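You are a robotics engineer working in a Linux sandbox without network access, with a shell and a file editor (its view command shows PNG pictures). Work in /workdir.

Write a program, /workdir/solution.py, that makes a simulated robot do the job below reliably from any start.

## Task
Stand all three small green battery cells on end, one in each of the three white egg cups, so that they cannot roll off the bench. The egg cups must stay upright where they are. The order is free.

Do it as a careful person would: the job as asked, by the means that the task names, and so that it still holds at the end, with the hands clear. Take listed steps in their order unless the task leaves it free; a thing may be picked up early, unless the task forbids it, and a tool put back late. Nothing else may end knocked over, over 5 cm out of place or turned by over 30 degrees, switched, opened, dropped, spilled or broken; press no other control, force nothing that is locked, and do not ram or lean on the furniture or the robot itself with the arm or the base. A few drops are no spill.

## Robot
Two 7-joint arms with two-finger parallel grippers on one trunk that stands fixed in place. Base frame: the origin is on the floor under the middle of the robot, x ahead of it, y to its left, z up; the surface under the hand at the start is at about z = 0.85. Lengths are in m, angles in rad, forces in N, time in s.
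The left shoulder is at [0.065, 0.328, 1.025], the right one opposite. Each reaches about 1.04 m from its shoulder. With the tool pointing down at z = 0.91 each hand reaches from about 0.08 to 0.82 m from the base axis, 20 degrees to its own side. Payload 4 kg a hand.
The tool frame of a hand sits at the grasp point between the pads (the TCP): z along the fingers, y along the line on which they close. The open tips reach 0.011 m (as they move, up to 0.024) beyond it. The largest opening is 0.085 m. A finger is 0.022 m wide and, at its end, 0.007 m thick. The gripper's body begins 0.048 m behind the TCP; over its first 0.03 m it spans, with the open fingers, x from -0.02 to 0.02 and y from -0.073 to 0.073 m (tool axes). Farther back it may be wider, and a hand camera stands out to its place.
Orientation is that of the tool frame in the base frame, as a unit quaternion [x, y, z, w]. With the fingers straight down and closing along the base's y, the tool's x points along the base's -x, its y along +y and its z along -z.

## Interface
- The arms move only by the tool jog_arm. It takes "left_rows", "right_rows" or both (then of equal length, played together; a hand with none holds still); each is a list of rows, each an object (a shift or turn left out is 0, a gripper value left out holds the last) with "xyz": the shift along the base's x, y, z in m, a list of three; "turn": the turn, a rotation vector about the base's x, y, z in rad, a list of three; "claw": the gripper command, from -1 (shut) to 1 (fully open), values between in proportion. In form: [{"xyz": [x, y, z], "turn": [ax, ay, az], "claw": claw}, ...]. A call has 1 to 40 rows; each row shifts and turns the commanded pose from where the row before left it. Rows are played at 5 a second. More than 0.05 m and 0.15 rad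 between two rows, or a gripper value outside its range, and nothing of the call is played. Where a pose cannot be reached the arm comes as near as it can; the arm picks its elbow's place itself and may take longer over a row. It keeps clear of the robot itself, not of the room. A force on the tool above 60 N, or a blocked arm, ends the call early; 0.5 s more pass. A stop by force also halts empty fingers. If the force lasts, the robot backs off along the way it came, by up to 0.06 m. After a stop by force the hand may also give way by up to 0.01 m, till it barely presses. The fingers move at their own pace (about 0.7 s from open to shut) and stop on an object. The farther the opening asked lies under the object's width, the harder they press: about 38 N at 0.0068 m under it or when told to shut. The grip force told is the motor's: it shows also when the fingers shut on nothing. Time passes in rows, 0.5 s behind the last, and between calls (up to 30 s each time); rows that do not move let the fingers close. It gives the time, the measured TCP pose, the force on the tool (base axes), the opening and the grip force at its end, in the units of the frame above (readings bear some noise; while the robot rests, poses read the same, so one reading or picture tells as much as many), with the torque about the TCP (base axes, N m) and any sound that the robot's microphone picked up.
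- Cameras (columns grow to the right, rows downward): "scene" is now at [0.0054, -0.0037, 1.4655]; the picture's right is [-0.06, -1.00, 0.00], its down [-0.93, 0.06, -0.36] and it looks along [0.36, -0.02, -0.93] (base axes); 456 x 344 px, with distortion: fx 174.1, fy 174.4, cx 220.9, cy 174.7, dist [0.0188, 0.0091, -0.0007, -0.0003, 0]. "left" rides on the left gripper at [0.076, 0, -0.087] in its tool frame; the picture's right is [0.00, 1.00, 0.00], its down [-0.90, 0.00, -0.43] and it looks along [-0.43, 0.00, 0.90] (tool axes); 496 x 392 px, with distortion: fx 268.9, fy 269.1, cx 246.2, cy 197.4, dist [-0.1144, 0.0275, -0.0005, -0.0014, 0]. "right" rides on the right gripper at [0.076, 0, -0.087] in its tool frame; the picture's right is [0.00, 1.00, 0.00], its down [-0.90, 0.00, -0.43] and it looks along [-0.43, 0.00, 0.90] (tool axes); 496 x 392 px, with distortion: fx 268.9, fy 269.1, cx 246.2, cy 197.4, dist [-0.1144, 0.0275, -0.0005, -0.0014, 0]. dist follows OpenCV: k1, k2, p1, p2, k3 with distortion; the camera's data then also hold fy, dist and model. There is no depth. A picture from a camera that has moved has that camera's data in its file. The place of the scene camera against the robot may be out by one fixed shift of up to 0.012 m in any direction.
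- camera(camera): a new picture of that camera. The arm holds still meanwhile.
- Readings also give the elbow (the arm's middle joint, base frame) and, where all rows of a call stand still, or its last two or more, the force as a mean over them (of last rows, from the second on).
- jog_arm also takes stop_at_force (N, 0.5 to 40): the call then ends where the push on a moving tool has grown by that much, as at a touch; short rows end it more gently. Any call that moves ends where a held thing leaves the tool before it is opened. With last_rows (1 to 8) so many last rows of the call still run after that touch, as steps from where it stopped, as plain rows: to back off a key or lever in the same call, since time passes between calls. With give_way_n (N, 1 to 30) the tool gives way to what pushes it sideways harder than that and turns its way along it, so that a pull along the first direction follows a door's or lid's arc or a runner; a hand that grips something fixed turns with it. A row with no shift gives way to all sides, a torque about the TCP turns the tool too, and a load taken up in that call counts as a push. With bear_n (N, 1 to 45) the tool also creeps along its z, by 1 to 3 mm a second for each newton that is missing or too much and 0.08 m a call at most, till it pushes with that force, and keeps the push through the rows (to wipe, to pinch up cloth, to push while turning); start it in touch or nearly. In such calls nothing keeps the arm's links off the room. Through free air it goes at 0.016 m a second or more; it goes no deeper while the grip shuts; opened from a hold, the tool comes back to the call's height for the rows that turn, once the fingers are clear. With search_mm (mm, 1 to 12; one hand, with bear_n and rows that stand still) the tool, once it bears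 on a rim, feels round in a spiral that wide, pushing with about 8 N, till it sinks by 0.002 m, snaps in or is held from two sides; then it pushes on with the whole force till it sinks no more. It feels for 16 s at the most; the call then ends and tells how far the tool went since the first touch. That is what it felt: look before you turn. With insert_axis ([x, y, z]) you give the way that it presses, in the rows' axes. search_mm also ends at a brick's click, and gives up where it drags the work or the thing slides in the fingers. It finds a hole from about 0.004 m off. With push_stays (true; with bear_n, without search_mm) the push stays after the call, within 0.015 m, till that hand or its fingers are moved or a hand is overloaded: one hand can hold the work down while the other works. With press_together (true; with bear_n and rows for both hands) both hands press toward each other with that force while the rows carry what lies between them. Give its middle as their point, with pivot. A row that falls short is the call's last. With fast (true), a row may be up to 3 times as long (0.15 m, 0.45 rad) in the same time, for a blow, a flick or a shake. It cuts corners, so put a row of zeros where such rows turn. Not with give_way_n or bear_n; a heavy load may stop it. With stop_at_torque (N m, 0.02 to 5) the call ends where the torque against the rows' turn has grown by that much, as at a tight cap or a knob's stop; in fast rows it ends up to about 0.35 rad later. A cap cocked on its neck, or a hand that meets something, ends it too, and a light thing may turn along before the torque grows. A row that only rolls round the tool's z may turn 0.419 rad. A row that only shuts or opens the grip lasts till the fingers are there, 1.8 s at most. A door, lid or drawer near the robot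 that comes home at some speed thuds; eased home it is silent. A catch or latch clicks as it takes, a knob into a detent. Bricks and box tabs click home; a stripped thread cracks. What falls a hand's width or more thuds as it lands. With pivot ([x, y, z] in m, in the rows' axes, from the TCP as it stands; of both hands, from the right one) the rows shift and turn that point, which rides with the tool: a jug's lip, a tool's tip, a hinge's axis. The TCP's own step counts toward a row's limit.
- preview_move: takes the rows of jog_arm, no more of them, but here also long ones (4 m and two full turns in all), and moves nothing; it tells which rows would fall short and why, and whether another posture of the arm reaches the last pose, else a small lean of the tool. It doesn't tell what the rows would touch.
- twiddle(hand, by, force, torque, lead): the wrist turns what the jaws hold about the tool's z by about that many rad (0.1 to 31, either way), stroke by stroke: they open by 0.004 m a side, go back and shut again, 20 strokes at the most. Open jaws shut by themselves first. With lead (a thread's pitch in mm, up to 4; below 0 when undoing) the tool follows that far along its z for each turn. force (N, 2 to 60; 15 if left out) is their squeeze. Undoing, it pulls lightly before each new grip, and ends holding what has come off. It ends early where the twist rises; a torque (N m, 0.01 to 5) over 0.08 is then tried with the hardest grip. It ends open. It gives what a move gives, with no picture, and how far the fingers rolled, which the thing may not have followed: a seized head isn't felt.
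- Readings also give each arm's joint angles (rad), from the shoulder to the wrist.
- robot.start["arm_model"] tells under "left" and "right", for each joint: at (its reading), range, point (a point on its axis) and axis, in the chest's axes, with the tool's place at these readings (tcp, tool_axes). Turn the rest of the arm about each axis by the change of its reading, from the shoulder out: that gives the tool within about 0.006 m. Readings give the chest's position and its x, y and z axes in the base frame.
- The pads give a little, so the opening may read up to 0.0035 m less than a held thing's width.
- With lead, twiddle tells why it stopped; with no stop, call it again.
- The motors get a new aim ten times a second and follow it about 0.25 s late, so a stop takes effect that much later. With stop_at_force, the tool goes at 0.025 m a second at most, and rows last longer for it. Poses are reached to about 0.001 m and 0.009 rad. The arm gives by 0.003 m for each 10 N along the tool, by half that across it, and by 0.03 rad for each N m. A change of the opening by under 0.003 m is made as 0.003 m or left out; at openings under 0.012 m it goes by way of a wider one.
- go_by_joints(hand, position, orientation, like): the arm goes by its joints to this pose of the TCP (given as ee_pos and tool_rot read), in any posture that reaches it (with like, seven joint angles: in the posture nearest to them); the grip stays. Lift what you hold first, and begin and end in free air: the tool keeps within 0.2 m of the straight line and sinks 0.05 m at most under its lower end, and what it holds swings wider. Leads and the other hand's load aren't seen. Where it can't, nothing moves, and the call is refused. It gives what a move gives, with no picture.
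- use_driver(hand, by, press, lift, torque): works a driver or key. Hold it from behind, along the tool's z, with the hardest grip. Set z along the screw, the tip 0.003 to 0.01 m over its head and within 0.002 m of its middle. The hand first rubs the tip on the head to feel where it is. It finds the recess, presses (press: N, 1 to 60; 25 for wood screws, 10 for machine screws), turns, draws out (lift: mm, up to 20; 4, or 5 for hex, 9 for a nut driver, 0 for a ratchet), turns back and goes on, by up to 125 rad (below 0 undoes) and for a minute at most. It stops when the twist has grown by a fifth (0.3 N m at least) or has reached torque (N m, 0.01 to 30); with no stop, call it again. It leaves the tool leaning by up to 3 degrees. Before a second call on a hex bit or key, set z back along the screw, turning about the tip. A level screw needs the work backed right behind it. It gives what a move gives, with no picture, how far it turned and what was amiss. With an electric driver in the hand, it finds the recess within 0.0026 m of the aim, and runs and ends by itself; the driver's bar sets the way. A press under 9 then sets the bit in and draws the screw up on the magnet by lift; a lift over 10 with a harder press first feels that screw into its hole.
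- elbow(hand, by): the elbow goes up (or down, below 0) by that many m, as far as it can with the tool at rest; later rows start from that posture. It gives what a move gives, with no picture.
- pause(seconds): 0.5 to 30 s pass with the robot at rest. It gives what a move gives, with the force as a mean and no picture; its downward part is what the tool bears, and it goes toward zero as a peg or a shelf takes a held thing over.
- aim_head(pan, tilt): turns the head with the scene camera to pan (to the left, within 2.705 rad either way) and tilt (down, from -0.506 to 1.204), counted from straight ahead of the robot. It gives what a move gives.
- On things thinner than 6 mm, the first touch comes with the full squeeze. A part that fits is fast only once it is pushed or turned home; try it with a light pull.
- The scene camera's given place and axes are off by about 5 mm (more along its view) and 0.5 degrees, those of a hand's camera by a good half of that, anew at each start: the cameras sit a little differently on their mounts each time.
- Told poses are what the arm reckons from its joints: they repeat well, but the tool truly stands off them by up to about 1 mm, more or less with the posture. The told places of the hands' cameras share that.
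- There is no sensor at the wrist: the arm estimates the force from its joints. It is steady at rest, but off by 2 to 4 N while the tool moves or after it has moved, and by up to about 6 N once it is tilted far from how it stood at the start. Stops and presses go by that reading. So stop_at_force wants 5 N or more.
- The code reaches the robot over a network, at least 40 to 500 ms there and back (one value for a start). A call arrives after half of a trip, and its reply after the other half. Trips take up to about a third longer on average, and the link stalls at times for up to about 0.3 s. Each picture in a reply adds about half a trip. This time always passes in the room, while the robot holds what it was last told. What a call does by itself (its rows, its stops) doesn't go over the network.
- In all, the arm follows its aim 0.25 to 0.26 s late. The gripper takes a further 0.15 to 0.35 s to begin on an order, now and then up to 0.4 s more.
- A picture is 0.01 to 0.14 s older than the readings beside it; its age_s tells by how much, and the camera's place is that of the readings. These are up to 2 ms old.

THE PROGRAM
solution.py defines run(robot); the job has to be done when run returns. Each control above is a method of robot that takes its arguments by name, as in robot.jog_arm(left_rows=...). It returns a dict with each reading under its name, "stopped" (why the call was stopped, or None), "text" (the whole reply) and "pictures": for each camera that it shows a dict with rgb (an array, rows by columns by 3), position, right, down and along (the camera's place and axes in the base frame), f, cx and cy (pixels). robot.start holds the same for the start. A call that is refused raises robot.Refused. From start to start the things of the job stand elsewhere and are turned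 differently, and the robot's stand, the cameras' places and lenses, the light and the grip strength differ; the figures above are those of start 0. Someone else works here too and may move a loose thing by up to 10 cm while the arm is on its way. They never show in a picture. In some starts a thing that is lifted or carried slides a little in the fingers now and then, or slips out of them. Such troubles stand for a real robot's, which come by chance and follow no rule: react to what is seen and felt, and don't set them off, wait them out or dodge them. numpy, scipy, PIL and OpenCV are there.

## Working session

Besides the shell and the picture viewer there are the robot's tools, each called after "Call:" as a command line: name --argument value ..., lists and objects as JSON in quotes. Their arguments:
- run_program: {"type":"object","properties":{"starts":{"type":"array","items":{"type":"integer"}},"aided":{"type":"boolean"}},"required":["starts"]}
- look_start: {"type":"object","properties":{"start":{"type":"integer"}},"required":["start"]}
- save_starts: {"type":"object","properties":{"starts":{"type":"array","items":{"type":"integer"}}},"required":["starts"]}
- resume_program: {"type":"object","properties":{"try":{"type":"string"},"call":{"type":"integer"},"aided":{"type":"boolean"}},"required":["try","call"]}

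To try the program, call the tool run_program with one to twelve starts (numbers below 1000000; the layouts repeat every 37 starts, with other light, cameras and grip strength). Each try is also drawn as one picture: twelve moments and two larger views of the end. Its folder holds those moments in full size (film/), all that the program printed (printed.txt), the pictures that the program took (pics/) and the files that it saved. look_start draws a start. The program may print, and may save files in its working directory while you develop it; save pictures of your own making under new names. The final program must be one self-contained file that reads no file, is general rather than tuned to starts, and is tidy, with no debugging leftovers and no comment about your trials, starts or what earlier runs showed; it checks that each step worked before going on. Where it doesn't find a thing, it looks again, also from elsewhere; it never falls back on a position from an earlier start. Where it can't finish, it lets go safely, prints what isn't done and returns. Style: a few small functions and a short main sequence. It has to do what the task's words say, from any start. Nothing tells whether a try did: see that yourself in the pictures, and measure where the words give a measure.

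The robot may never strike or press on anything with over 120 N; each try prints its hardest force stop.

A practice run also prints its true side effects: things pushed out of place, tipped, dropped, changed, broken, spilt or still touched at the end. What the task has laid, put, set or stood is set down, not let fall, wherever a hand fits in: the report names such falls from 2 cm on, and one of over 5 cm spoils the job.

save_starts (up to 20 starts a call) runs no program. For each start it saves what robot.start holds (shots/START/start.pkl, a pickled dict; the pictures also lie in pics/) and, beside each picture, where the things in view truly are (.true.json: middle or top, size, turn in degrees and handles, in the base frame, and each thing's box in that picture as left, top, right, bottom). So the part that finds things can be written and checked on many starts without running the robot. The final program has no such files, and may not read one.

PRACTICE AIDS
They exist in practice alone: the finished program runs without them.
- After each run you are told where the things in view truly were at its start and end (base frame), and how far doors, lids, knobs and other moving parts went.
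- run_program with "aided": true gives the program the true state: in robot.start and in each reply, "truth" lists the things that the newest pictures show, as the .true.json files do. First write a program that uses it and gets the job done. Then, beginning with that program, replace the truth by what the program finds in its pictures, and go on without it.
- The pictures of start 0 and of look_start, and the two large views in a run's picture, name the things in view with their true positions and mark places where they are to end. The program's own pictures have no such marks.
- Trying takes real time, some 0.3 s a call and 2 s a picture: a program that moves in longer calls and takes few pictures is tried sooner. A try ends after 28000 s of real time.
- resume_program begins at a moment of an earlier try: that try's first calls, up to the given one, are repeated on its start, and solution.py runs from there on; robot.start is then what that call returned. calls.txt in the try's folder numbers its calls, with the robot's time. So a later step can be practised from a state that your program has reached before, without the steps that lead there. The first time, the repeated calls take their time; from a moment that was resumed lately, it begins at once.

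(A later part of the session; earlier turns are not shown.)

View /workdir/dev/m.png

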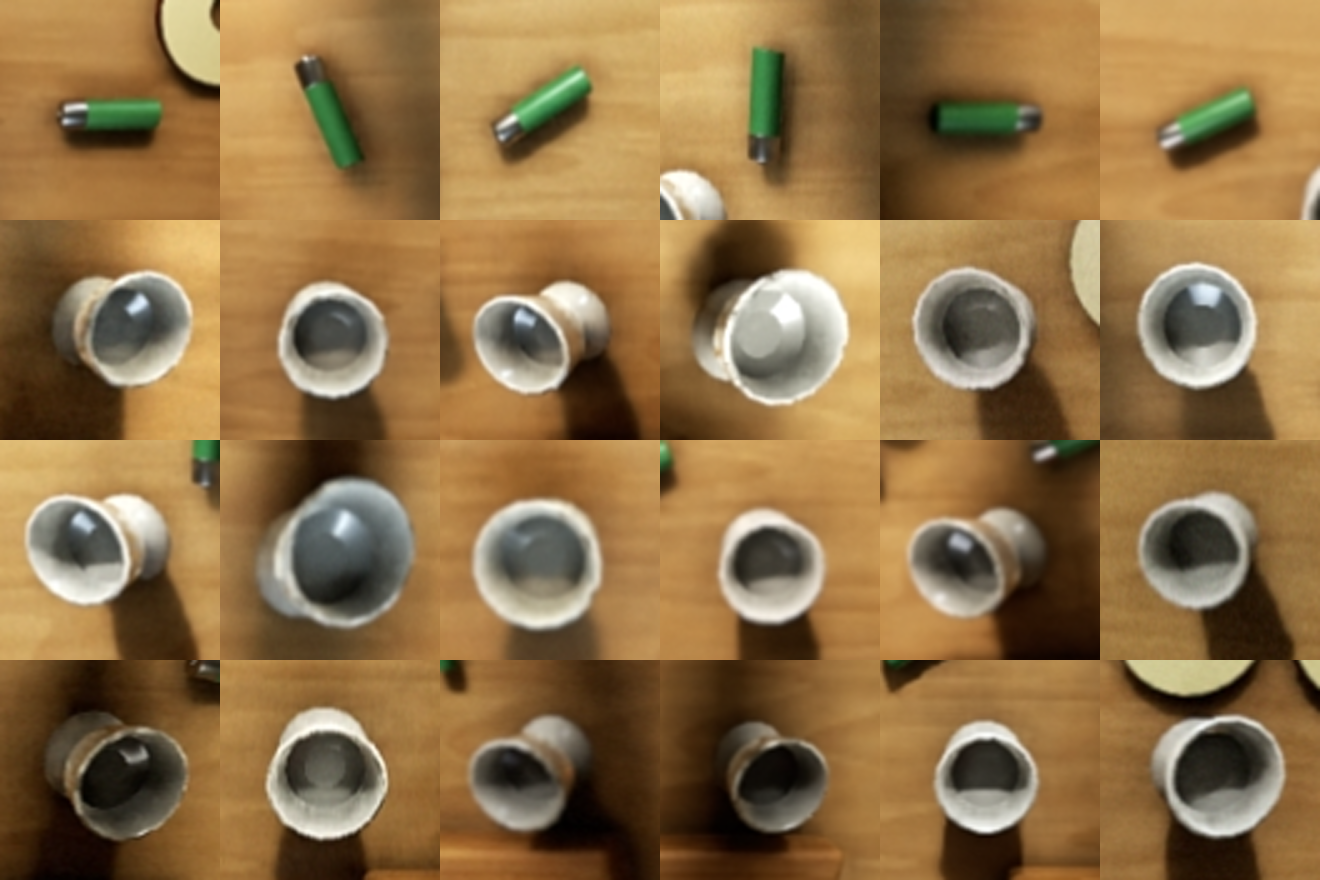

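```bash
cd /workdir; cat > dev/exlib.py <<'E'
import numpy as np, pickle, time
from scipy.spatial.transform import Rotation as Rot
np.set_printoptions(precision=4, suppress=True, linewidth=150)
Z=np.array([0,0,1.])
def tool(az,tilt,side=1):
    """hand leans toward azimuth az by tilt; side=+1 camera beneath (on lean side), -1 camera on top"""
    a=np.array([np.cos(az),np.sin(az),0]); z=-np.cos(tilt)*Z-np.sin(tilt)*a
    x=side*(np.cos(tilt)*a-np.sin(tilt)*Z)
    return np.column_stack([x,np.cross(z,x),z])
class Ex:
    def __init__(s,robot): s.r=robot; s.last=robot.start; s.pics=[]
    def pose(s,h): return np.array(s.last[h+'_ee_pos']),Rot.from_quat(s.last[h+'_tool_rot']).as_matrix()
    def rows(s,h,p,R,step=0.04,astep=0.13):
        p0,R0=s.pose(h); d=np.array(p)-p0; w=Rot.from_matrix(R@R0.T).as_rotvec()
        n=int(max(1,np.ceil(np.linalg.norm(d)/step),np.ceil(np.linalg.norm(w)/astep)))
        return [dict(xyz=(d/n).tolist(),turn=(w/n).tolist()) for _ in range(n)]
    def jog(s,h,rows,**k):
        s.last=s.r.jog_arm(**{h+'_rows':rows},**k); return s.last
    def move(s,h,p,R,step=0.04,claw=None,**k):
        rows=s.rows(h,p,R,step)
        if claw is not None: rows[0]['claw']=claw
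        r=s.jog(h,rows,**k); p1,R1=s.pose(h)
        print('move',h,'t',r['time_s'],'err',p1-p,Rot.from_matrix(R1@R.T).as_rotvec(),'F',r[h+'_force'],'op',r[h+'_opening'],'q',r[h+'_joint angles'],r['stopped'],list(r.get('pictures') or []))
        return r
    def claw(s,h,c):
        r=s.jog(h,[dict(claw=c)]); print('claw',c,'t',r['time_s'],r[h+'_opening'],r[h+'_finger_force'],r[h+'_force'],r['stopped']); return r
    def look(s,c):
        r=s.r.camera(camera=c); s.pics.append((c,r)); pickle.dump(s.pics,open('looks.pkl','wb')); return r
E
cat > dev/e1.py <<'E'
def run(robot):
    e=Ex(robot)
    T=robot.start['truth']
    print(type(T), str(T)[:200])
    h='right'
    # park left
    e.move('left',[0.3,0.5,1.25],tool(np.pi,0))
    p=np.array([0.304,0.266,0.8567]); az=np.radians(-154); a=np.array([np.cos(az),np.sin(az),0])
    th=np.radians(50)
    # side view of right hand by the left camera
    e.move(h,[0.3,0.1,1.05],tool(-np.pi/2,np.radians(80),1)@Rot.from_rotvec([0,0,np.pi/2]).as_matrix())
    e.look('scene')
    e.move('left',[0.33,0.2,1.25],tool(np.pi,0))
    e.look('left')
    e.claw(h,-1)
    e.look('left'); e.look('right')
    e.move('left',[0.3,0.5,1.25],tool(np.pi,0))
    e.move(h,[0.33,0.15,1.05],tool(np.pi,0))
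    # touch the bench with shut fingers at several openings
    for c in (-1,-0.68,-0.3,0.4):
        e.move(h,[0.37,0.15,0.885],tool(np.pi,0),claw=c)
        e.claw(h,c)
        r=e.move(h,[0.37,0.15,0.855],tool(np.pi,0),step=0.002,stop_at_force=6)
        print('touch',r[h+'_ee_pos'],r[h+'_opening'])
    print(r['text'])
    e.move(h,[0.33,0.15,1.05],tool(np.pi,0))
    r=robot.preview_move(right_rows=[dict(xyz=[-0.4,-0.15,0],turn=[0,0,0])]); print({k:v for k,v in r.items() if k not in('pictures','truth')})
    r=robot.preview_move(right_rows=[dict(xyz=[0,0,0],turn=[0,0,3.0])]); print({k:v for k,v in r.items() if k not in('pictures','truth')})
    r=robot.preview_move(right_rows=[dict(xyz=[0,0,0],turn=[0,0,-3.0])]); print({k:v for k,v in r.items() if k not in('pictures','truth')})
    robot.aim_head(pan=0,tilt=1.2); e.look('scene')
E
cat dev/exlib.py dev/e1.py > solution.py
```

```text
(no output)
```

Call:
run_program --starts '[0]' --aided true

```text
start 0: the program ran to its end; ended at 48 s after 28 calls; force stops 0; side effects: none; picture: runs/003_start0/film.png
truly, at the start (base frame, m): rechargeable cell middle [0.304, 0.266, 0.857], turned -64.0 degrees; egg cup top [0.276, 0.199, 0.872], turned -158.0 degrees; rechargeable cell middle [0.271, 0.09, 0.857], turned 11.0 degrees; egg cup top [0.394, 0.056, 0.872], turned -149.0 degrees; rechargeable cell middle [0.302, -0.115, 0.857], turned 19.0 degrees; egg cup top [0.333, -0.039, 0.872], turned 35.0 degrees; fruit dryer switch middle [0.481, 0.3, 1.132], turned to -0.0 degrees (shut 0.0, open 36.0); fruit dryer door middle [0.483, 0.397, 0.985], turned to 0.0 degrees (shut 0.0, open 120.0); churn lid middle [0.547, 0.01, 1.006], turned to -0.0 degrees (shut 0.0, open 100.0); churn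 beater middle [0.55, -0.004, 0.95], turned to -0.0 degrees (shut 0.0, open 360.0); churn crank middle [0.55, -0.091, 0.914], turned to -0.0 degrees (shut 0.0, open 360.0); fruit dryer upper tray middle [0.635, 0.4, 1.044], slid to 0.0 (shut 0.0, open 0.2); fruit dryer middle [0.64, 0.4, 1.005], turned -90.0 degrees; fruit dryer middle tray middle [0.635, 0.4, 0.974], slid to 0.0 (shut 0.0, open 0.2); butter churn middle [0.55, 0.01, 0.925], turned -90.0 degrees; egg cup middle [0.333, -0.039, 0.873], turned 35.0 degrees
truly, at the end (base frame, m): rechargeable cell middle [0.304, 0.266, 0.857], turned -64.0 degrees; egg cup top [0.276, 0.199, 0.872], turned -158.0 degrees; rechargeable cell middle [0.271, 0.09, 0.857], turned 11.0 degrees; egg cup top [0.394, 0.056, 0.872], turned -149.0 degrees; rechargeable cell middle [0.302, -0.115, 0.857], turned 19.0 degrees; egg cup top [0.333, -0.039, 0.872], turned 35.0 degrees; egg cup middle [0.276, 0.199, 0.873], turned -158.0 degrees; egg cup middle [0.394, 0.056, 0.873], turned -149.0 degrees; fruit dryer switch middle [0.481, 0.3, 1.132], turned to -0.0 degrees (shut 0.0, open 36.0); churn lid middle [0.547, 0.01, 1.006], turned to -0.0 degrees (shut 0.0, open 100.0); egg cup middle [0.333, -0.039, 0.873], turned 35.0 degrees; apple ring middle [0.31, 0.356, 0.854], turned -90.0 degrees; churn beater middle [0.55, -0.004, 0.95], turned to -0.0 degrees (shut 0.0, open 360.0); fruit dryer door middle [0.483, 0.397, 0.985], turned to 0.0 degrees (shut 0.0, open 120.0); butter churn middle [0.55, 0.01, 0.925], turned -90.0 degrees; apple ring middle [0.31, 0.434, 0.854], turned -90.0 degrees
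truly, parts that move: fruit dryer switch turns from 0 (shut) to 36 (open) degrees: -0 at the start, -0 to -0 on the way, -0 at the end; fruit dryer door turns from 0 (shut) to 120 (open) degrees: 0 at the start, 0 to 0 on the way, 0 at the end; churn lid turns from 0 (shut) to 100 (open) degrees: -0 at the start, -0 to -0 on the way, -0 at the end; churn beater turns from 0 (shut) to 360 (open) degrees: -0 at the start, -0 to -0 on the way, -0 at the end; churn crank turns from 0 (shut) to 360 (open) degrees: -0 at the start, -0 to -0 on the way, -0 at the end; fruit dryer upper tray slides from 0 (shut) to 200 (open) mm: 0 at the start, 0 to 0 on the way, 0 at the end; fruit dryer middle tray slides from 0 (shut) to 200 (open) mm: 0 at the start, 0 to 0 on the way, 0 at the end; stand mixer beater turns from 0 (shut) to 180 (open) degrees: 0 at the start, 0 to 0 on the way, 0 at the end
e right t 37.7 err [ 0.0005 -0.0005  0.0001] [0.002 0.002 0.006] F [-1.6, 0.4, -0.9] op 0.0601 q [0.749, 0.812, -0.485, 1.255, 0.375, 1.164, 1.895] None []
claw 0.4 t 38.8 0.0601 0.1 [-1.5, 0.3, -0.9] None
move right t 42.0 err [0.0004 0.     0.014 ] [-0.    -0.002 -0.002] F [0.4, 0.4, 2.0] op 0.0601 q [0.752, 0.829, -0.478, 1.274, 0.386, 1.127, 1.88] stopped in row 11 (right hand): the force on the tool changed by as much as was asked; the commanded pose now lies on the row's line, as far along as the tool got []
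touch [0.3704, 0.15, 0.869] 0.0601
time_s: 42.0
left_ee_pos: [0.3033, 0.471, 1.2488]
left_tool_rot: [0.0, 1.0, 0.0, 0.001]
left_force: [-0.2, -0.4, 0.6]
left_wrist_torque: [0.12, -0.01, -0.06]
left_opening: 0.0853
left_finger_force: 0.0
left_joint angles: [1.328, -0.435, 1.079, 1.26, 0.433, 2.054, 3.063]
left_elbow: [0.027, 0.4993, 1.409]
right_ee_pos: [0.3704, 0.15, 0.869]
right_tool_rot: [0.001, 1.0, 0.0, 0.001]
right_force: [0.4, 0.4, 2.0]
right_wrist_torque: [-0.12, 0.19, -0.14]
right_opening: 0.0601
right_finger_force: 0.0
right_joint angles: [0.752, 0.829, -0.478, 1.274, 0.386, 1.127, 1.88]
right_elbow: [0.2888, -0.1241, 1.3109]
right joints allow a turn about the tool's z of: [5.76, -1.571]
chest position: [0.0001, -0.0001, 1.0249]
chest axes: [[1.0, 0.0, 0.0], [0.0, 1.0, 0.0], [0.0, 0.0, 1.0]]
head pan, tilt: [-0.061, 1.201]
stopped in row 11 (right hand): the force on the tool changed by as much as was asked; the commanded pose now lies on the row's line, as far along as the tool got
move right t 44.1 err [-0.0009 -0.0003  0.0002] [ 0.002 -0.002 -0.002] F [-0.5, 0.1, -0.5] op 0.0601 q [0.812, 0.649, -0.538, 1.007, 0.316, 1.555, 1.883] None []
{'stopped': None, 'text': "right hand would fall short: row 1 (row 1: the arm would meet the robot's body; short by 0.125 m and 0.0 rad; no clear posture reaches the last pose from here)", 'right hand would fall short': "row 1 (row 1: the arm would meet the robot's body; short by 0.125 m and 0.0 rad; no clear posture reaches the last pose from here)"}
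{'stopped': None, 'text': 'right hand would fall short: row 1 (row 1: joint 6, 7 at its end (1 is at the shoulder); short by 0.001 m and 1.344 rad; another posture of the arm reaches the last pose)', 'right hand would fall short': 'row 1 (row 1: joint 6, 7 at its end (1 is at the shoulder); short by 0.001 m and 1.344 rad; another posture of the arm reaches the last pose)'}
{'stopped': None, 'text': 'every row is in reach', 'every row is in reach': ''}
```

```bash
cd /workdir/runs/003_start0; ls . film pics; cut -c1-230 printed.txt | head -24; head -5 calls.txt | cut -c1-200
```

```text
.:
calls.txt
film
film.png
looks.pkl
pics
printed.txt
solution.py

film:
00_0s.png
01_6s.png
02_7s.png
03_13s.png
04_20s.png
05_26s.png
06_26s.png
07_31s.png
08_36s.png
09_42s.png
10_47s.png
11_48s.png

pics:
000_left.json
000_left.png
000_right.json
000_right.png
000_scene.json
000_scene.png
004_scene.json
004_scene.png
006_left.json
006_left.png
009_left.json
009_left.png
010_right.json
010_right.png
035_scene.json
035_scene.png
<class 'list'> [{'name': 'rechargeable cell', 'centre': [0.304, 0.266, 0.857], 'size': [0.013, 0.05, 0.013], 'yaw': -64.0, 'tilt': 0, 'foot_top_z': [0.85, 0.863]}, {'name': 'egg cup', 'top': [0.276, 0.199, 0.872], '
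move left t 2.1 err [ 0.0075 -0.0112 -0.0097] [-0.    -0.004  0.   ] F [1.3, -1.8, 0.6] op 0.0853 q [1.374, -0.48, 1.101, 1.265, 0.485, 2.053, 3.06] None []
move right t 6.3 err [-0.0003  0.0007  0.0007] [ 0.0004 -0.0041  0.0018] F [1.3, -1.9, -2.1] op 0.0853 q [-0.374, 1.251, -1.604, 2.379, -0.209, -0.407, 3.028] None []
move left t 9.6 err [ 0.0001 -0.0006 -0.0005] [ 0.002 -0.002  0.   ] F [-0.1, -0.2, 0.4] op 0.0853 q [1.431, -0.012, 0.979, 1.21, 0.014, 1.939, 2.697] None []
claw -1 t 13.0 0.0 30.1 [1.5, -2.0, -1.6] None
move left t 16.9 err [ 0.003  -0.0284 -0.0013] [-0.002 -0.002  0.   ] F [1.0, -0.8, 0.6] op 0.0853 q [1.328, -0.436, 1.08, 1.258, 0.433, 2.056, 3.063] None []
move right t 20.1 err [ 0.     -0.0004  0.0006] [-0.002 -0.002 -0.004] F [-2.1, -0.8, 1.2] op 0.0 q [0.824, 0.648, -0.508, 1.002, 0.3, 1.557, 1.892] None []
move right t 22.1 err [-0.0004  0.0009  0.0001] [ 0.004 -0.    -0.002] F [-0.7, -1.2, -0.1] op 0.0 q [0.754, 0.81, -0.478, 1.255, 0.37, 1.159, 1.89] None []
claw -1 t 23.2 0.0 30.4 [-0.3, -0.7, -0.6] None
move right t 25.7 err [-0.0005  0.0005  0.0191] [ 0.004 -0.    -0.002] F [-0.9, -0.2, 2.8] op 0.0 q [0.754, 0.822, -0.475, 1.271, 0.377, 1.134, 1.883] stopped in row 8 (right hand): the force on the tool changed by as much as was 
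touch [0.3695, 0.1505, 0.8741] 0.0
move right t 27.3 err [ 0.     -0.0006 -0.0002] [-0.004  0.002  0.006] F [0.0, 0.1, -0.6] op 0.0139 q [0.756, 0.813, -0.48, 1.248, 0.374, 1.173, 1.895] None []
claw -0.68 t 28.4 0.0139 0.1 [0.0, 0.1, -0.6] None
move right t 30.9 err [0.0005 0.0003 0.0196] [-0.004  0.002  0.006] F [-0.1, 0.0, 1.2] op 0.0139 q [0.757, 0.827, -0.476, 1.257, 0.38, 1.15, 1.89] stopped in row 8 (right hand): the force on the tool changed by as much as was aske
touch [0.3705, 0.1503, 0.8746] 0.0139
move right t 32.5 err [ 0.     -0.0002 -0.0002] [ 0.004 -0.    -0.004] F [-0.6, -0.9, -2.3] op 0.0301 q [0.75, 0.81, -0.482, 1.258, 0.372, 1.159, 1.887] None []
claw -0.3 t 33.6 0.0301 0.0 [-0.6, -0.9, -2.4] None
move right t 36.1 err [-0.0006 -0.0003  0.0186] [ 0.002 -0.    -0.004] F [-0.3, -0.3, 1.6] op 0.0301 q [0.752, 0.822, -0.478, 1.271, 0.379, 1.134, 1.881] stopped in row 8 (right hand): the force on the tool changed by as much as w
touch [0.3694, 0.1497, 0.8736] 0.0301
move right t 37.7 err [ 0.0005 -0.0005  0.0001] [0.002 0.002 0.006] F [-1.6, 0.4, -0.9] op 0.0601 q [0.749, 0.812, -0.485, 1.255, 0.375, 1.164, 1.895] None []
claw 0.4 t 38.8 0.0601 0.1 [-1.5, 0.3, -0.9] None
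move right t 42.0 err [0.0004 0.     0.014 ] [-0.    -0.002 -0.002] F [0.4, 0.4, 2.0] op 0.0601 q [0.752, 0.829, -0.478, 1.274, 0.386, 1.127, 1.88] stopped in row 11 (right hand): the force on the tool changed by as much as was as
touch [0.3704, 0.15, 0.869] 0.0601
time_s: 42.0
1 2.1 s jog_arm
2 6.3 s jog_arm
3 6.7 s camera
4 9.6 s jog_arm
5 10.0 s camera
```

View /workdir/runs/003_start0/film.png

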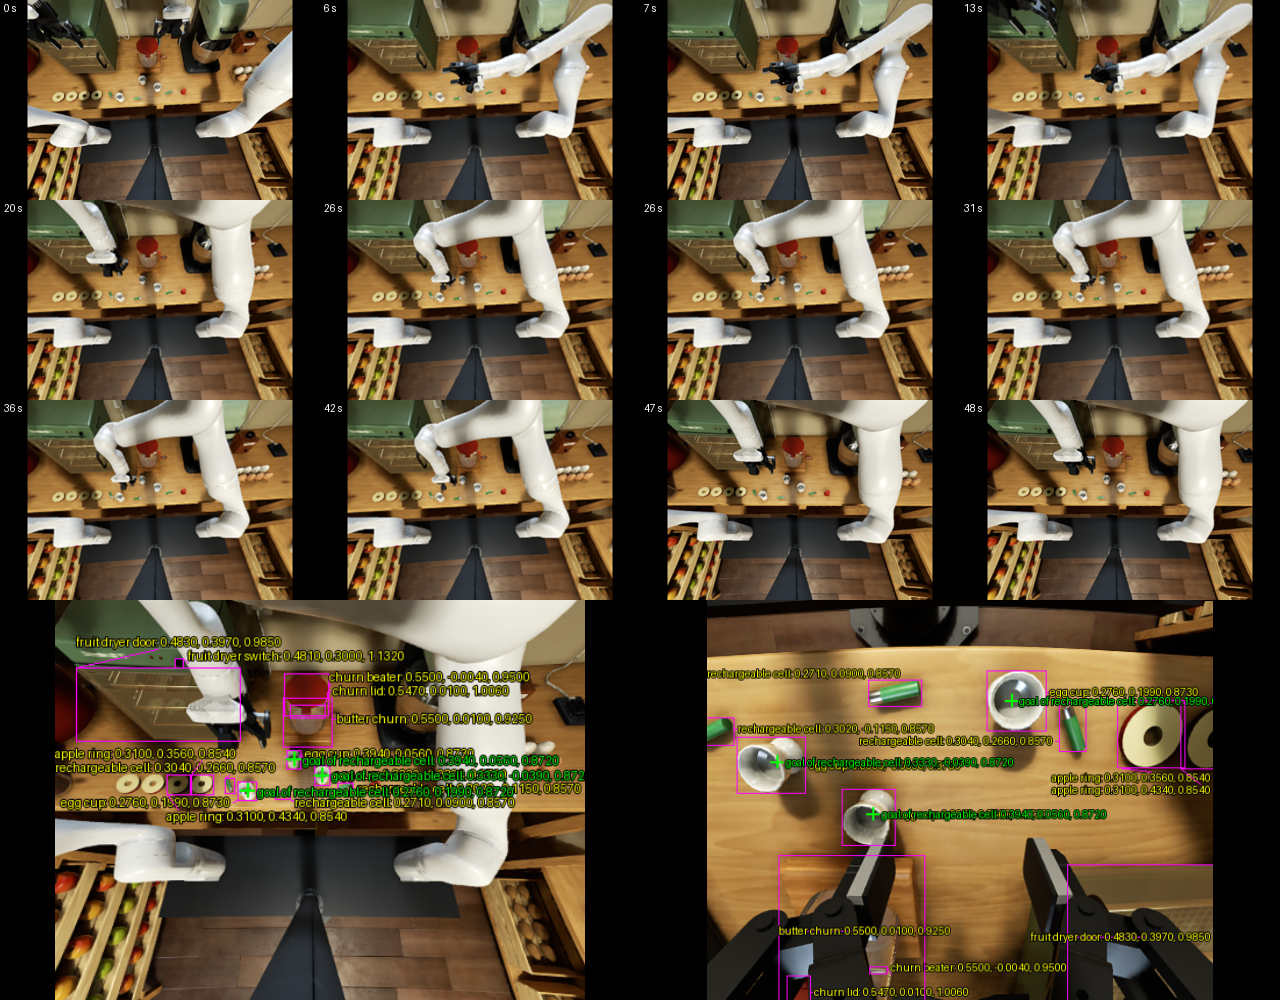

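```bash
cd /workdir/runs/003_start0; python3 -c "
import cv2,numpy as np
a=[cv2.imread('pics/'+n) for n in ('006_left.png','009_left.png','010_right.png')]
s=cv2.imread('pics/004_scene.png'); s=cv2.resize(s[60:191,130:296],(496,392),interpolation=cv2.INTER_CUBIC)
cv2.imwrite('/workdir/dev/m.png',cv2.resize(np.vstack([np.hstack(a[:2]),np.hstack([a[2],s])]),None,fx=1.3,fy=1.3,interpolation=cv2.INTER_CUBIC))"; cat pics/006_left.json
```

```text
{"position": [0.2531, 0.1986, 1.3358], "right": [0.0, 1.0, -0.0006], "down": [0.9027, 0.0002, 0.4303], "along": [0.4303, -0.0005, -0.9027], "f": 268.9, "cx": 246.2, "cy": 197.4, "fy": 269.1, "dist": [-0.1144, 0.0275, -0.0005, -0.0014, 0], "model": "radial", "age_s": 0.037}
```

View /workdir/dev/m.png

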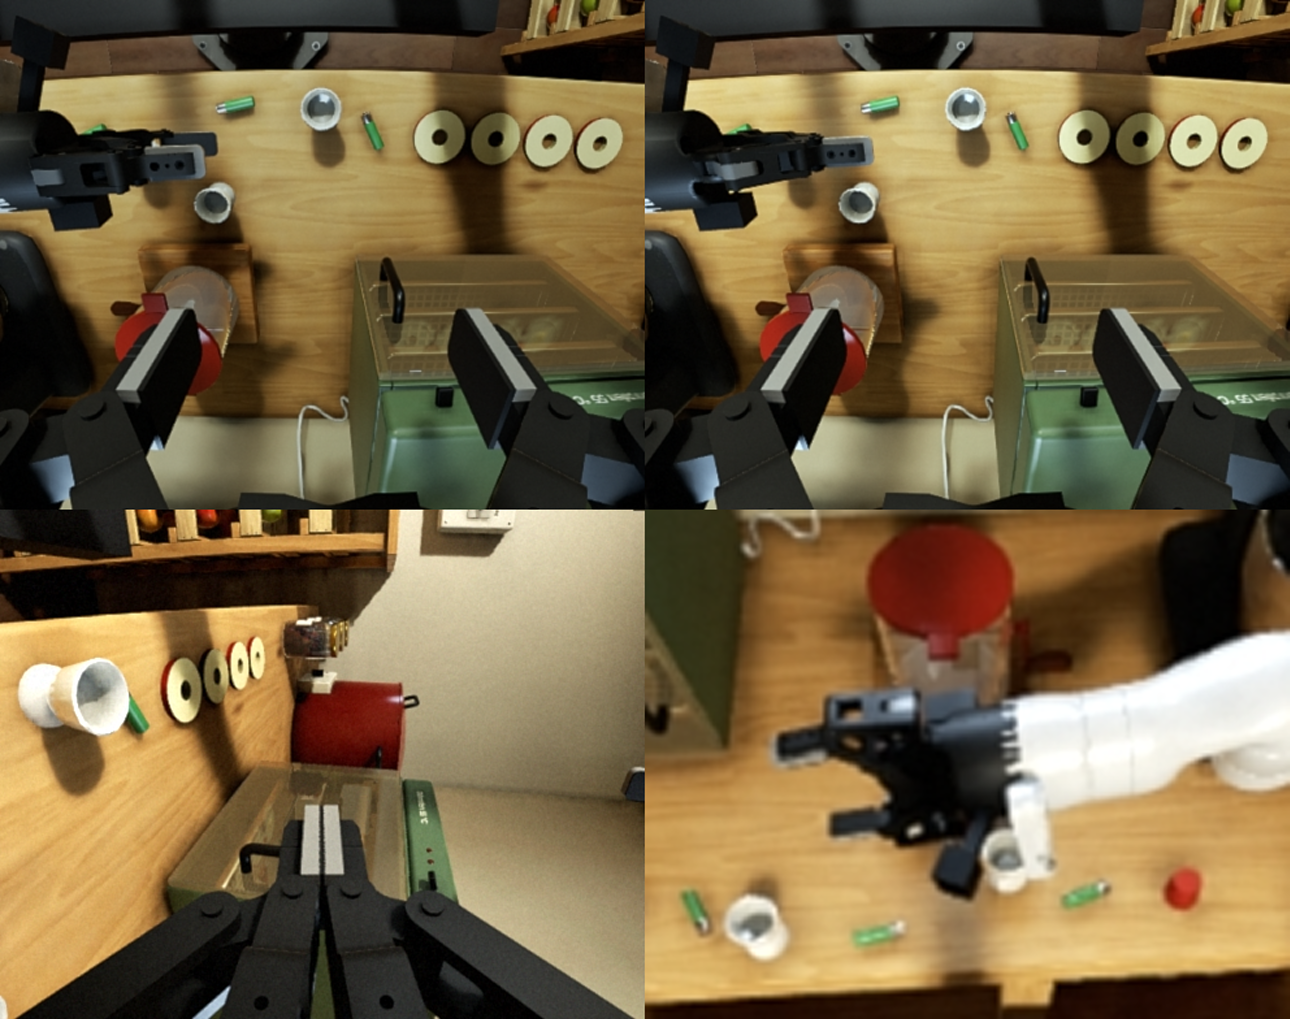

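```bash
cd /workdir; cat > dev/handview.py <<'E'
import pickle,numpy as np,cv2
from scipy.spatial.transform import Rotation as Rot
L=pickle.load(open('runs/003_start0/looks.pkl','rb'))
def proj(p,P):
    d=np.asarray(P,float)-p['position']; w=d@p['along']; x=d@p['right']/w; y=d@p['down']/w
    k1,k2,p1,p2,k3=p['dist']; r2=x*x+y*y; g=1+k1*r2+k2*r2*r2
    return p['cx']+p['f']*(x*g+2*p1*x*y+p2*(r2+2*x*x)), p['cy']+p['fy']*(y*g+p1*(r2+2*y*y)+2*p2*x*y)
outs=[]
for i in (2,0):
    c,r=L[i]; p=r['pictures'][c]
    R=Rot.from_quat(r['right_tool_rot']).as_matrix(); t=np.array(r['right_ee_pos'])
    zz,xx=np.meshgrid(np.arange(-0.25,0.05,0.00025),np.arange(0.12,-0.08,-0.00025*1.5))
    P=t+xx[...,None]*R[:,0]+zz[...,None]*R[:,2]
    u,v=proj(p,P); im=cv2.remap(p['rgb'],u.astype('f4'),v.astype('f4'),cv2.INTER_CUBIC)
    im=(255*(im/255.)**0.6).astype('u1')
    for z in np.arange(-0.24,0.05,0.02):
        k=int((z+0.25)/0.00025); cv2.line(im,(k,0),(k,999),(0,255,255),1); cv2.putText(im,'%d'%round(z*1000),(k+2,12),0,0.45,(255,255,255))
    for x in np.arange(0.1,-0.08,-0.02):
        k=int((0.12-x)/0.000375); cv2.line(im,(0,k),(1999,k),(0,255,255),1); cv2.putText(im,'%d'%round(x*1000),(2,k-2),0,0.45,(255,255,255))
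    outs.append(im); print(R.T@(p['position']-t))
cv2.imwrite('dev/m.png',np.vstack(outs)[:,:,::-1])
E
python3 dev/handview.py
```

```text
Traceback (most recent call last):
  File "/workdir/dev/handview.py", line 11, in <module>
    R=Rot.from_quat(r['right_tool_rot']).as_matrix(); t=np.array(r['right_ee_pos'])
                    ~^^^^^^^^^^^^^^^^^^
KeyError: 'right_tool_rot'
```

View /workdir/dev/m.png

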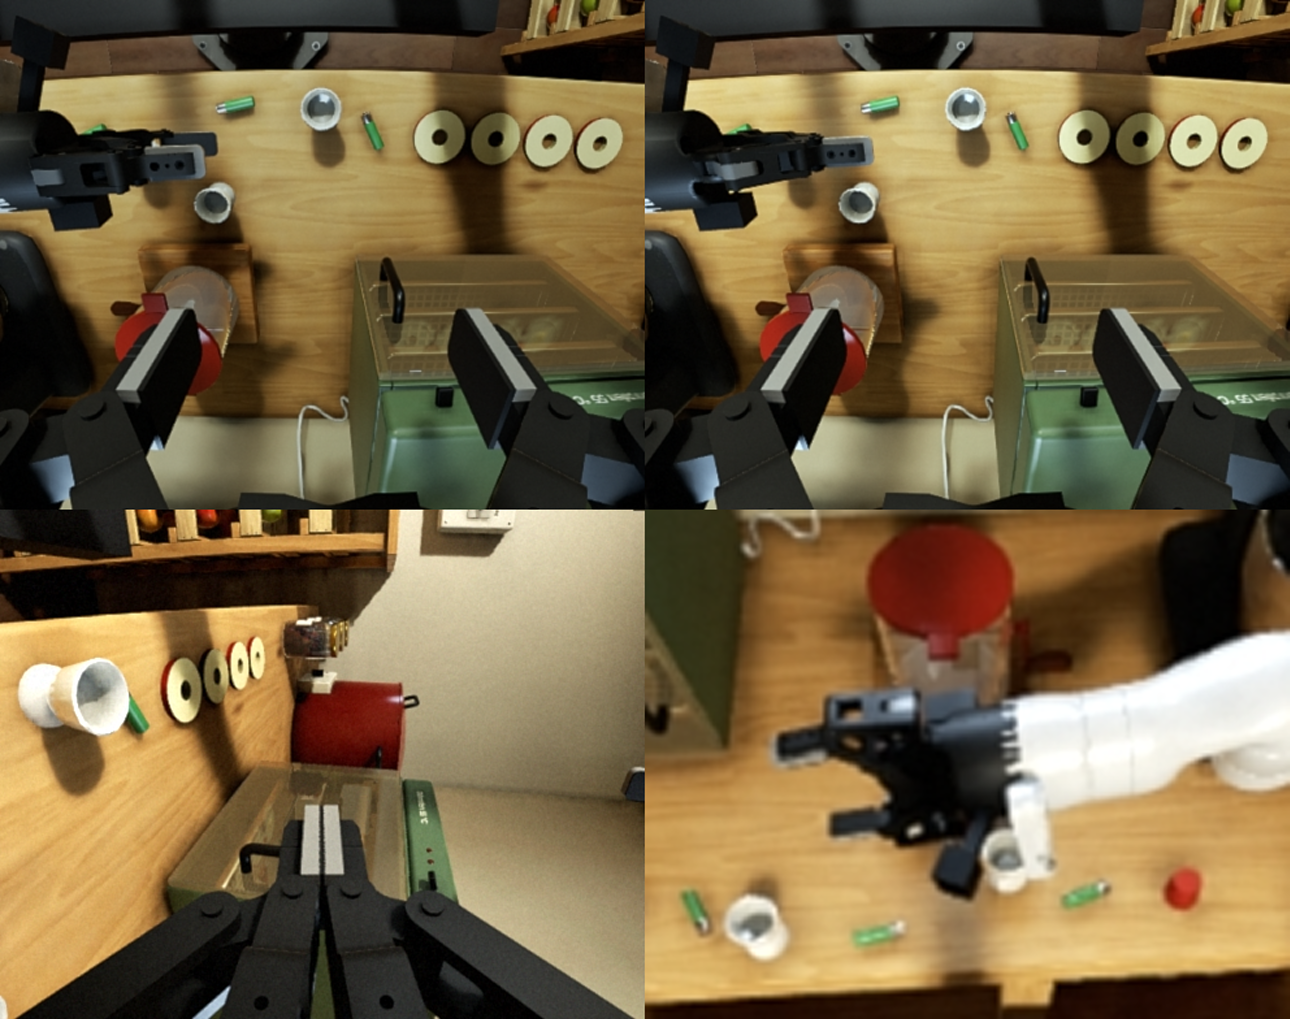

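```bash
cd /workdir; python3 - <<'E'
s=open('dev/handview.py').read()
s=s.replace("R=Rot.from_quat(r['right_tool_rot']).as_matrix(); t=np.array(r['right_ee_pos'])","R=tool(-np.pi/2,np.radians(80),1)@Rot.from_rotvec([0,0,np.pi/2]).as_matrix(); t=np.array([0.3,0.1,1.05]); print(list(r))")
s="from exlib import tool\n"+s
open('dev/handview.py','w').write(s)
E
python3 dev/handview.py && python3 -c "
import cv2; a=cv2.imread('/workdir/dev/m.png'); cv2.imwrite('/workdir/dev/m.png',cv2.resize(a,None,fx=0.8,fy=0.8,interpolation=cv2.INTER_AREA))"
```

```text
['stopped', 'text', 'taken', 'truth', 'pictures']
[0.0469 0.2986 0.0477]
['stopped', 'text', 'taken', 'truth', 'pictures']
[ 0.2946  0.3912 -0.1743]
```

View /workdir/dev/m.png

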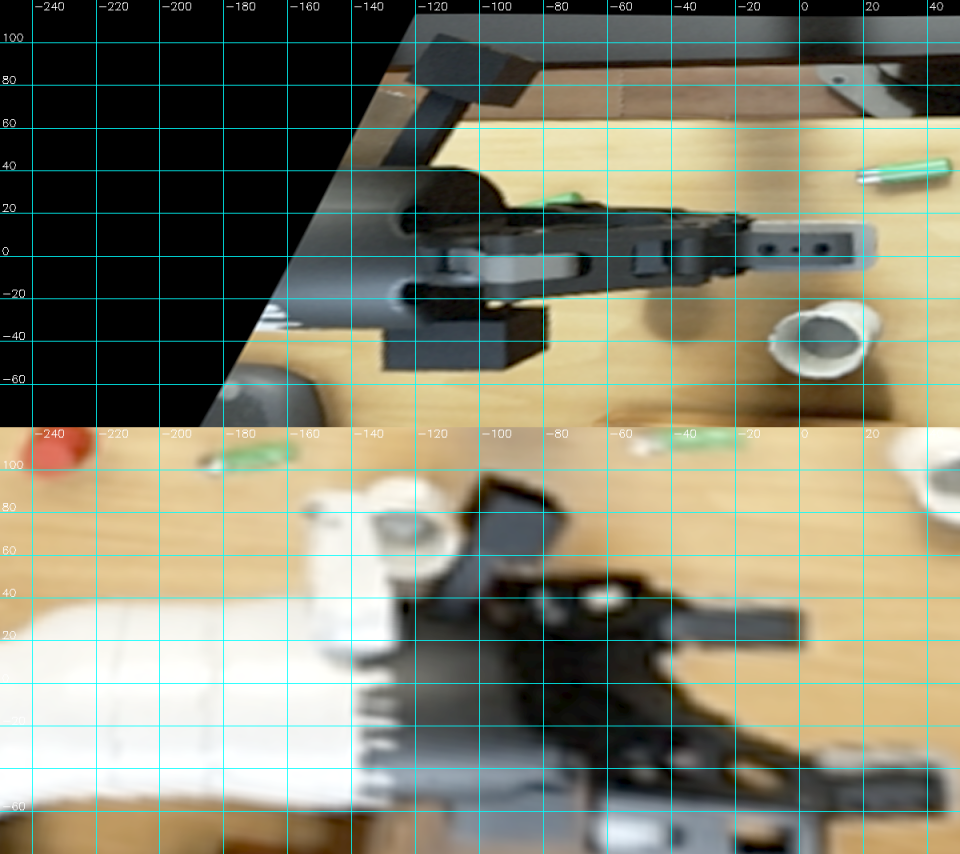

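```bash
cd /workdir; cat > dev/kin.py <<'E'
import numpy as np, pickle, cv2
from scipy.spatial.transform import Rotation as Rot
from exlib import tool
def rod(w): return cv2.Rodrigues(np.asarray(w,float))[0]
def log(R): return Rot.from_matrix(R).as_rotvec()
class Arm:
    def __init__(s,st,h):
        m=st['arm_model'][h]; s.q0=np.array(m['at']); s.pt=np.array(m['point'])+st['chest position']; s.ax=np.array(m['axis']); s.ax/=np.linalg.norm(s.ax,axis=1)[:,None]
        s.tcp=np.array(m['tcp'])+st['chest position']; s.R=np.array(m['tool_axes']).T; s.lim=np.array(m['range'])
    def fk(s,q):
        R=np.eye(3); t=np.zeros(3); P=[];A=[]
        for p,a,d in zip(s.pt,s.ax,q-s.q0):
            P.append(R@p+t);A.append(R@a); Ri=rod(a*d); t=t+R@(p-Ri@p); R=R@Ri
        return R@s.tcp+t,R@s.R,np.array(P),np.array(A)
    def track(s,q,p,R,n=30,W=None):
        q=np.array(q,float); p0,R0,_,_=s.fk(q); w=log(R@R0.T); W=np.ones(7) if W is None else W
        for f in list(np.linspace(0,1,n+1)[1:])+[1,1]:
            pc,Rc,P,A=s.fk(q); J=np.vstack([np.cross(A,pc-P).T,A.T])
            e=np.r_[p0+f*(p-p0)-pc,log(rod(w*f)@R0@Rc.T)]
            q+=W*(J.T@np.linalg.solve((J*W)@J.T+1e-5*np.eye(6),e))
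        return q
if __name__=='__main__':
    st=pickle.load(open('shots/0/start.pkl','rb')); a=Arm(st,'right')
    q=a.track(a.q0,np.array([0.3,0.1,1.05]),tool(-np.pi/2,np.radians(80),1)@rod([0,0,np.pi/2])); print(q,a.fk(q)[2][3])
    q1=np.array([-0.374,1.251,-1.604,2.379,-0.209,-0.407,3.028]); print(q1,a.fk(q1)[0],a.fk(q1)[2][3])
    q=a.track(q1,np.array([0.33,0.15,1.05]),tool(np.pi,0)); print(q,[0.824,0.648,-0.508,1.002,0.3,1.557,1.892])
    a=Arm(st,'left'); print(a.track([1.374,-0.48,1.101,1.265,0.485,2.053,3.06],np.array([0.33,0.2,1.25]),tool(np.pi,0)),[1.431,-0.012,0.979,1.21,0.014,1.939,2.697])
    for s in range(27):
        st=pickle.load(open(f'shots/{s}/start.pkl','rb')); print(st['left_joint angles'],st['right_joint angles'])
E
python3 dev/kin.py | head -18
```

```text
[-0.0421  0.5584 -0.6943  2.3904 -2.053   0.9482  4.619 ] [ 0.2791 -0.3461  1.3839]
[-0.374  1.251 -1.604  2.379 -0.209 -0.407  3.028] [0.2999 0.1007 1.0512] [ 0.4257 -0.4864  1.1632]
[ 0.839   0.6417 -0.4699  1.0026  0.2745  1.5519  1.9108] [0.824, 0.648, -0.508, 1.002, 0.3, 1.557, 1.892]
[ 1.4401 -0.0148  0.9917  1.2087  0.0133  1.9409  2.6978] [1.431, -0.012, 0.979, 1.21, 0.014, 1.939, 2.697]
[1.97, -0.351, 1.625, 1.527, 0.351, 1.592, 2.808] [0.279, 0.358, -0.386, 1.262, 0.133, 1.545, 2.496]
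[0.058, 0.066, -0.195, 1.335, 0.012, 1.744, 2.892] [0.684, 0.211, 0.0, 1.206, -0.002, 1.721, 2.454]
[0.525, 0.187, -0.175, 1.258, 0.033, 1.7, 2.449] [-0.403, 0.188, -0.885, 1.346, 0.147, 1.674, 2.684]
[0.021, 0.326, -0.641, 1.361, 0.194, 1.515, 2.496] [-0.492, 0.321, -1.178, 1.4, 0.297, 1.614, 2.485]
[-0.974, 0.141, -1.332, 1.47, 0.136, 1.637, 2.796] [0.311, 0.4, -0.384, 1.332, 0.148, 1.436, 2.454]
[2.25, -0.616, 1.484, 1.496, 0.618, 1.681, 2.435] [0.67, 0.204, -0.014, 1.239, 0.005, 1.698, 2.461]
[-0.044, 0.099, -0.361, 1.497, 0.037, 1.55, 2.824] [-0.251, 0.3, -0.897, 1.401, 0.234, 1.548, 2.513]
[0.098, 0.328, -0.553, 1.356, 0.171, 1.504, 2.505] [0.461, -0.021, -0.024, 1.415, -0.002, 1.745, 2.656]
[0.127, 0.232, -0.379, 1.319, 0.086, 1.606, 2.649] [-0.035, 0.288, -0.649, 1.347, 0.173, 1.564, 2.545]
[1.031, 0.412, 1.497, 1.424, -0.417, 1.676, -2.726] [0.279, 0.379, -0.394, 1.361, 0.145, 1.428, 2.473]
[0.492, 0.222, -0.262, 1.3, 0.058, 1.627, 2.396] [0.52, 0.038, -0.017, 1.363, 0.0, 1.742, 2.606]
[-0.487, 0.281, -1.089, 1.482, 0.248, 1.529, 2.545] [0.658, 0.192, -0.021, 1.318, 0.003, 1.632, 2.464]
[2.169, -0.595, 1.464, 1.534, 0.595, 1.658, 2.475] [0.222, 0.365, -0.44, 1.389, 0.155, 1.421, 2.482]
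[-0.094, 0.211, -0.581, 1.468, 0.115, 1.497, 2.656] [0.04, 0.295, -0.588, 1.248, 0.162, 1.644, 2.545]
```

```bash
cd /workdir; cat >> dev/exlib.py <<'E'
DOWN=np.diag([-1.,1,-1])
def rv(w): return Rot.from_rotvec(w).as_matrix()
def lean_twist(R):
    w=np.cross(-Z,R[:,2]); s=np.linalg.norm(w); w=w/max(s,1e-9)*np.arctan2(s,-R[2,2])
    M=rv(-w)@R@DOWN.T
    return w,np.arctan2(M[1,0],M[0,0])
def glide(e,h,p,R,way=0,claw=None):
    p0,R0=e.pose(h); w0,t0=lean_twist(R0); w1,t1=lean_twist(R); dt=(t1-t0+np.pi)%(2*np.pi)-np.pi
    if way*dt<0: dt+=way*2*np.pi
    n=int(np.ceil(max(np.linalg.norm(p-p0)/0.04,(np.linalg.norm(w1-w0)+abs(dt))/0.14,1))); rows=[];Rp=R0
    for f in np.linspace(0,1,n+1)[1:]:
        Rn=rv(w0+f*(w1-w0))@rv(Z*(t0+f*dt))@DOWN; rows.append(dict(xyz=((p-p0)/n).tolist(),turn=Rot.from_matrix(Rn@Rp.T).as_rotvec().tolist())); Rp=Rn
    if claw is not None: rows[0]['claw']=claw
    for i in range(0,n,40): r=e.jog(h,rows[i:i+40])
    p1,R1=e.pose(h); print('glide',h,'t',r['time_s'],'err',p1-p,Rot.from_matrix(R1@R.T).as_rotvec(),'op',r[h+'_opening'],'q',r[h+'_joint angles'],r['stopped'])
def tr(r): print('   truth',[{k:v for k,v in t.items() if k not in('box','name')} for t in r['truth'] if 'cell' in t['name']])
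E
cat > dev/e2.py <<'E'
def one(e,h,c,az,cup,az2,way0,way1,th,off):
    az=np.radians(az); az2=np.radians(az2); th=np.radians(th)
    a=np.array([np.cos(az),np.sin(az),0]); R=tool(az,th,-1)
    corner=np.array([*c,0.851])+a*(0.042-0.025)
    p=corner-0.0244*R[:,2]+0.011*R[:,0]
    glide(e,h,p+0.09*Z,R,way0,claw=-0.3); e.look(h)
    e.move(h,p+0.006*Z,R); e.look(h)
    e.move(h,p,R,step=0.002,stop_at_force=6)
    e.claw(h,-1); tr(e.look(h))
    pg,Rg=e.pose(h); foot=Rg.T@(np.array([*c,0.8567])-0.025*a-pg)
    e.move(h,p+0.09*Z,R); tr(e.look(h))
    R2=tool(az2,np.pi/2-th,1); p2=np.array([*cup,0.872])+off-R2@foot
    glide(e,h,p2+0.07*Z,R2,way1); tr(e.look(h))
    e.move(h,p2+0.032*Z,R2); e.look(h)
    e.move(h,p2+0.006*Z,R2); e.look(h)
    e.move(h,p2-0.006*Z,R2,step=0.002,stop_at_force=6); tr(e.look(h))
    e.claw(h,-0.35); tr(e.look(h))
    pc,_=e.pose(h)
    e.move(h,pc-0.04*R2[:,2]+0.01*Z,R2); tr(e.look(h))
    e.move(h,pc-0.04*R2[:,2]+0.08*Z,R2); tr(e.look(h))
def run(robot):
    e=Ex(robot)
    e.move('left',[0.3,0.344,1.122],tool(np.pi,0))
    glide(e,'left',np.array([0.3,0.55,1.1]),tool(np.pi+0.8,0))
    e.move('right',[0.3,-0.1,1.05],tool(np.pi,0))
    one(e,'right',(0.302,-0.115),-71,(0.394,0.056),200,-1,1,45,np.zeros(3))
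    glide(e,'right',np.array([0.3,0.05,1.05]),tool(np.pi,0))
    one(e,'right',(0.271,0.09),-79,(0.276,0.199),205,-1,1,38,np.array([0.004,0,0]))
E
cat dev/exlib.py dev/e2.py > solution.py
```

```text
(no output)
```

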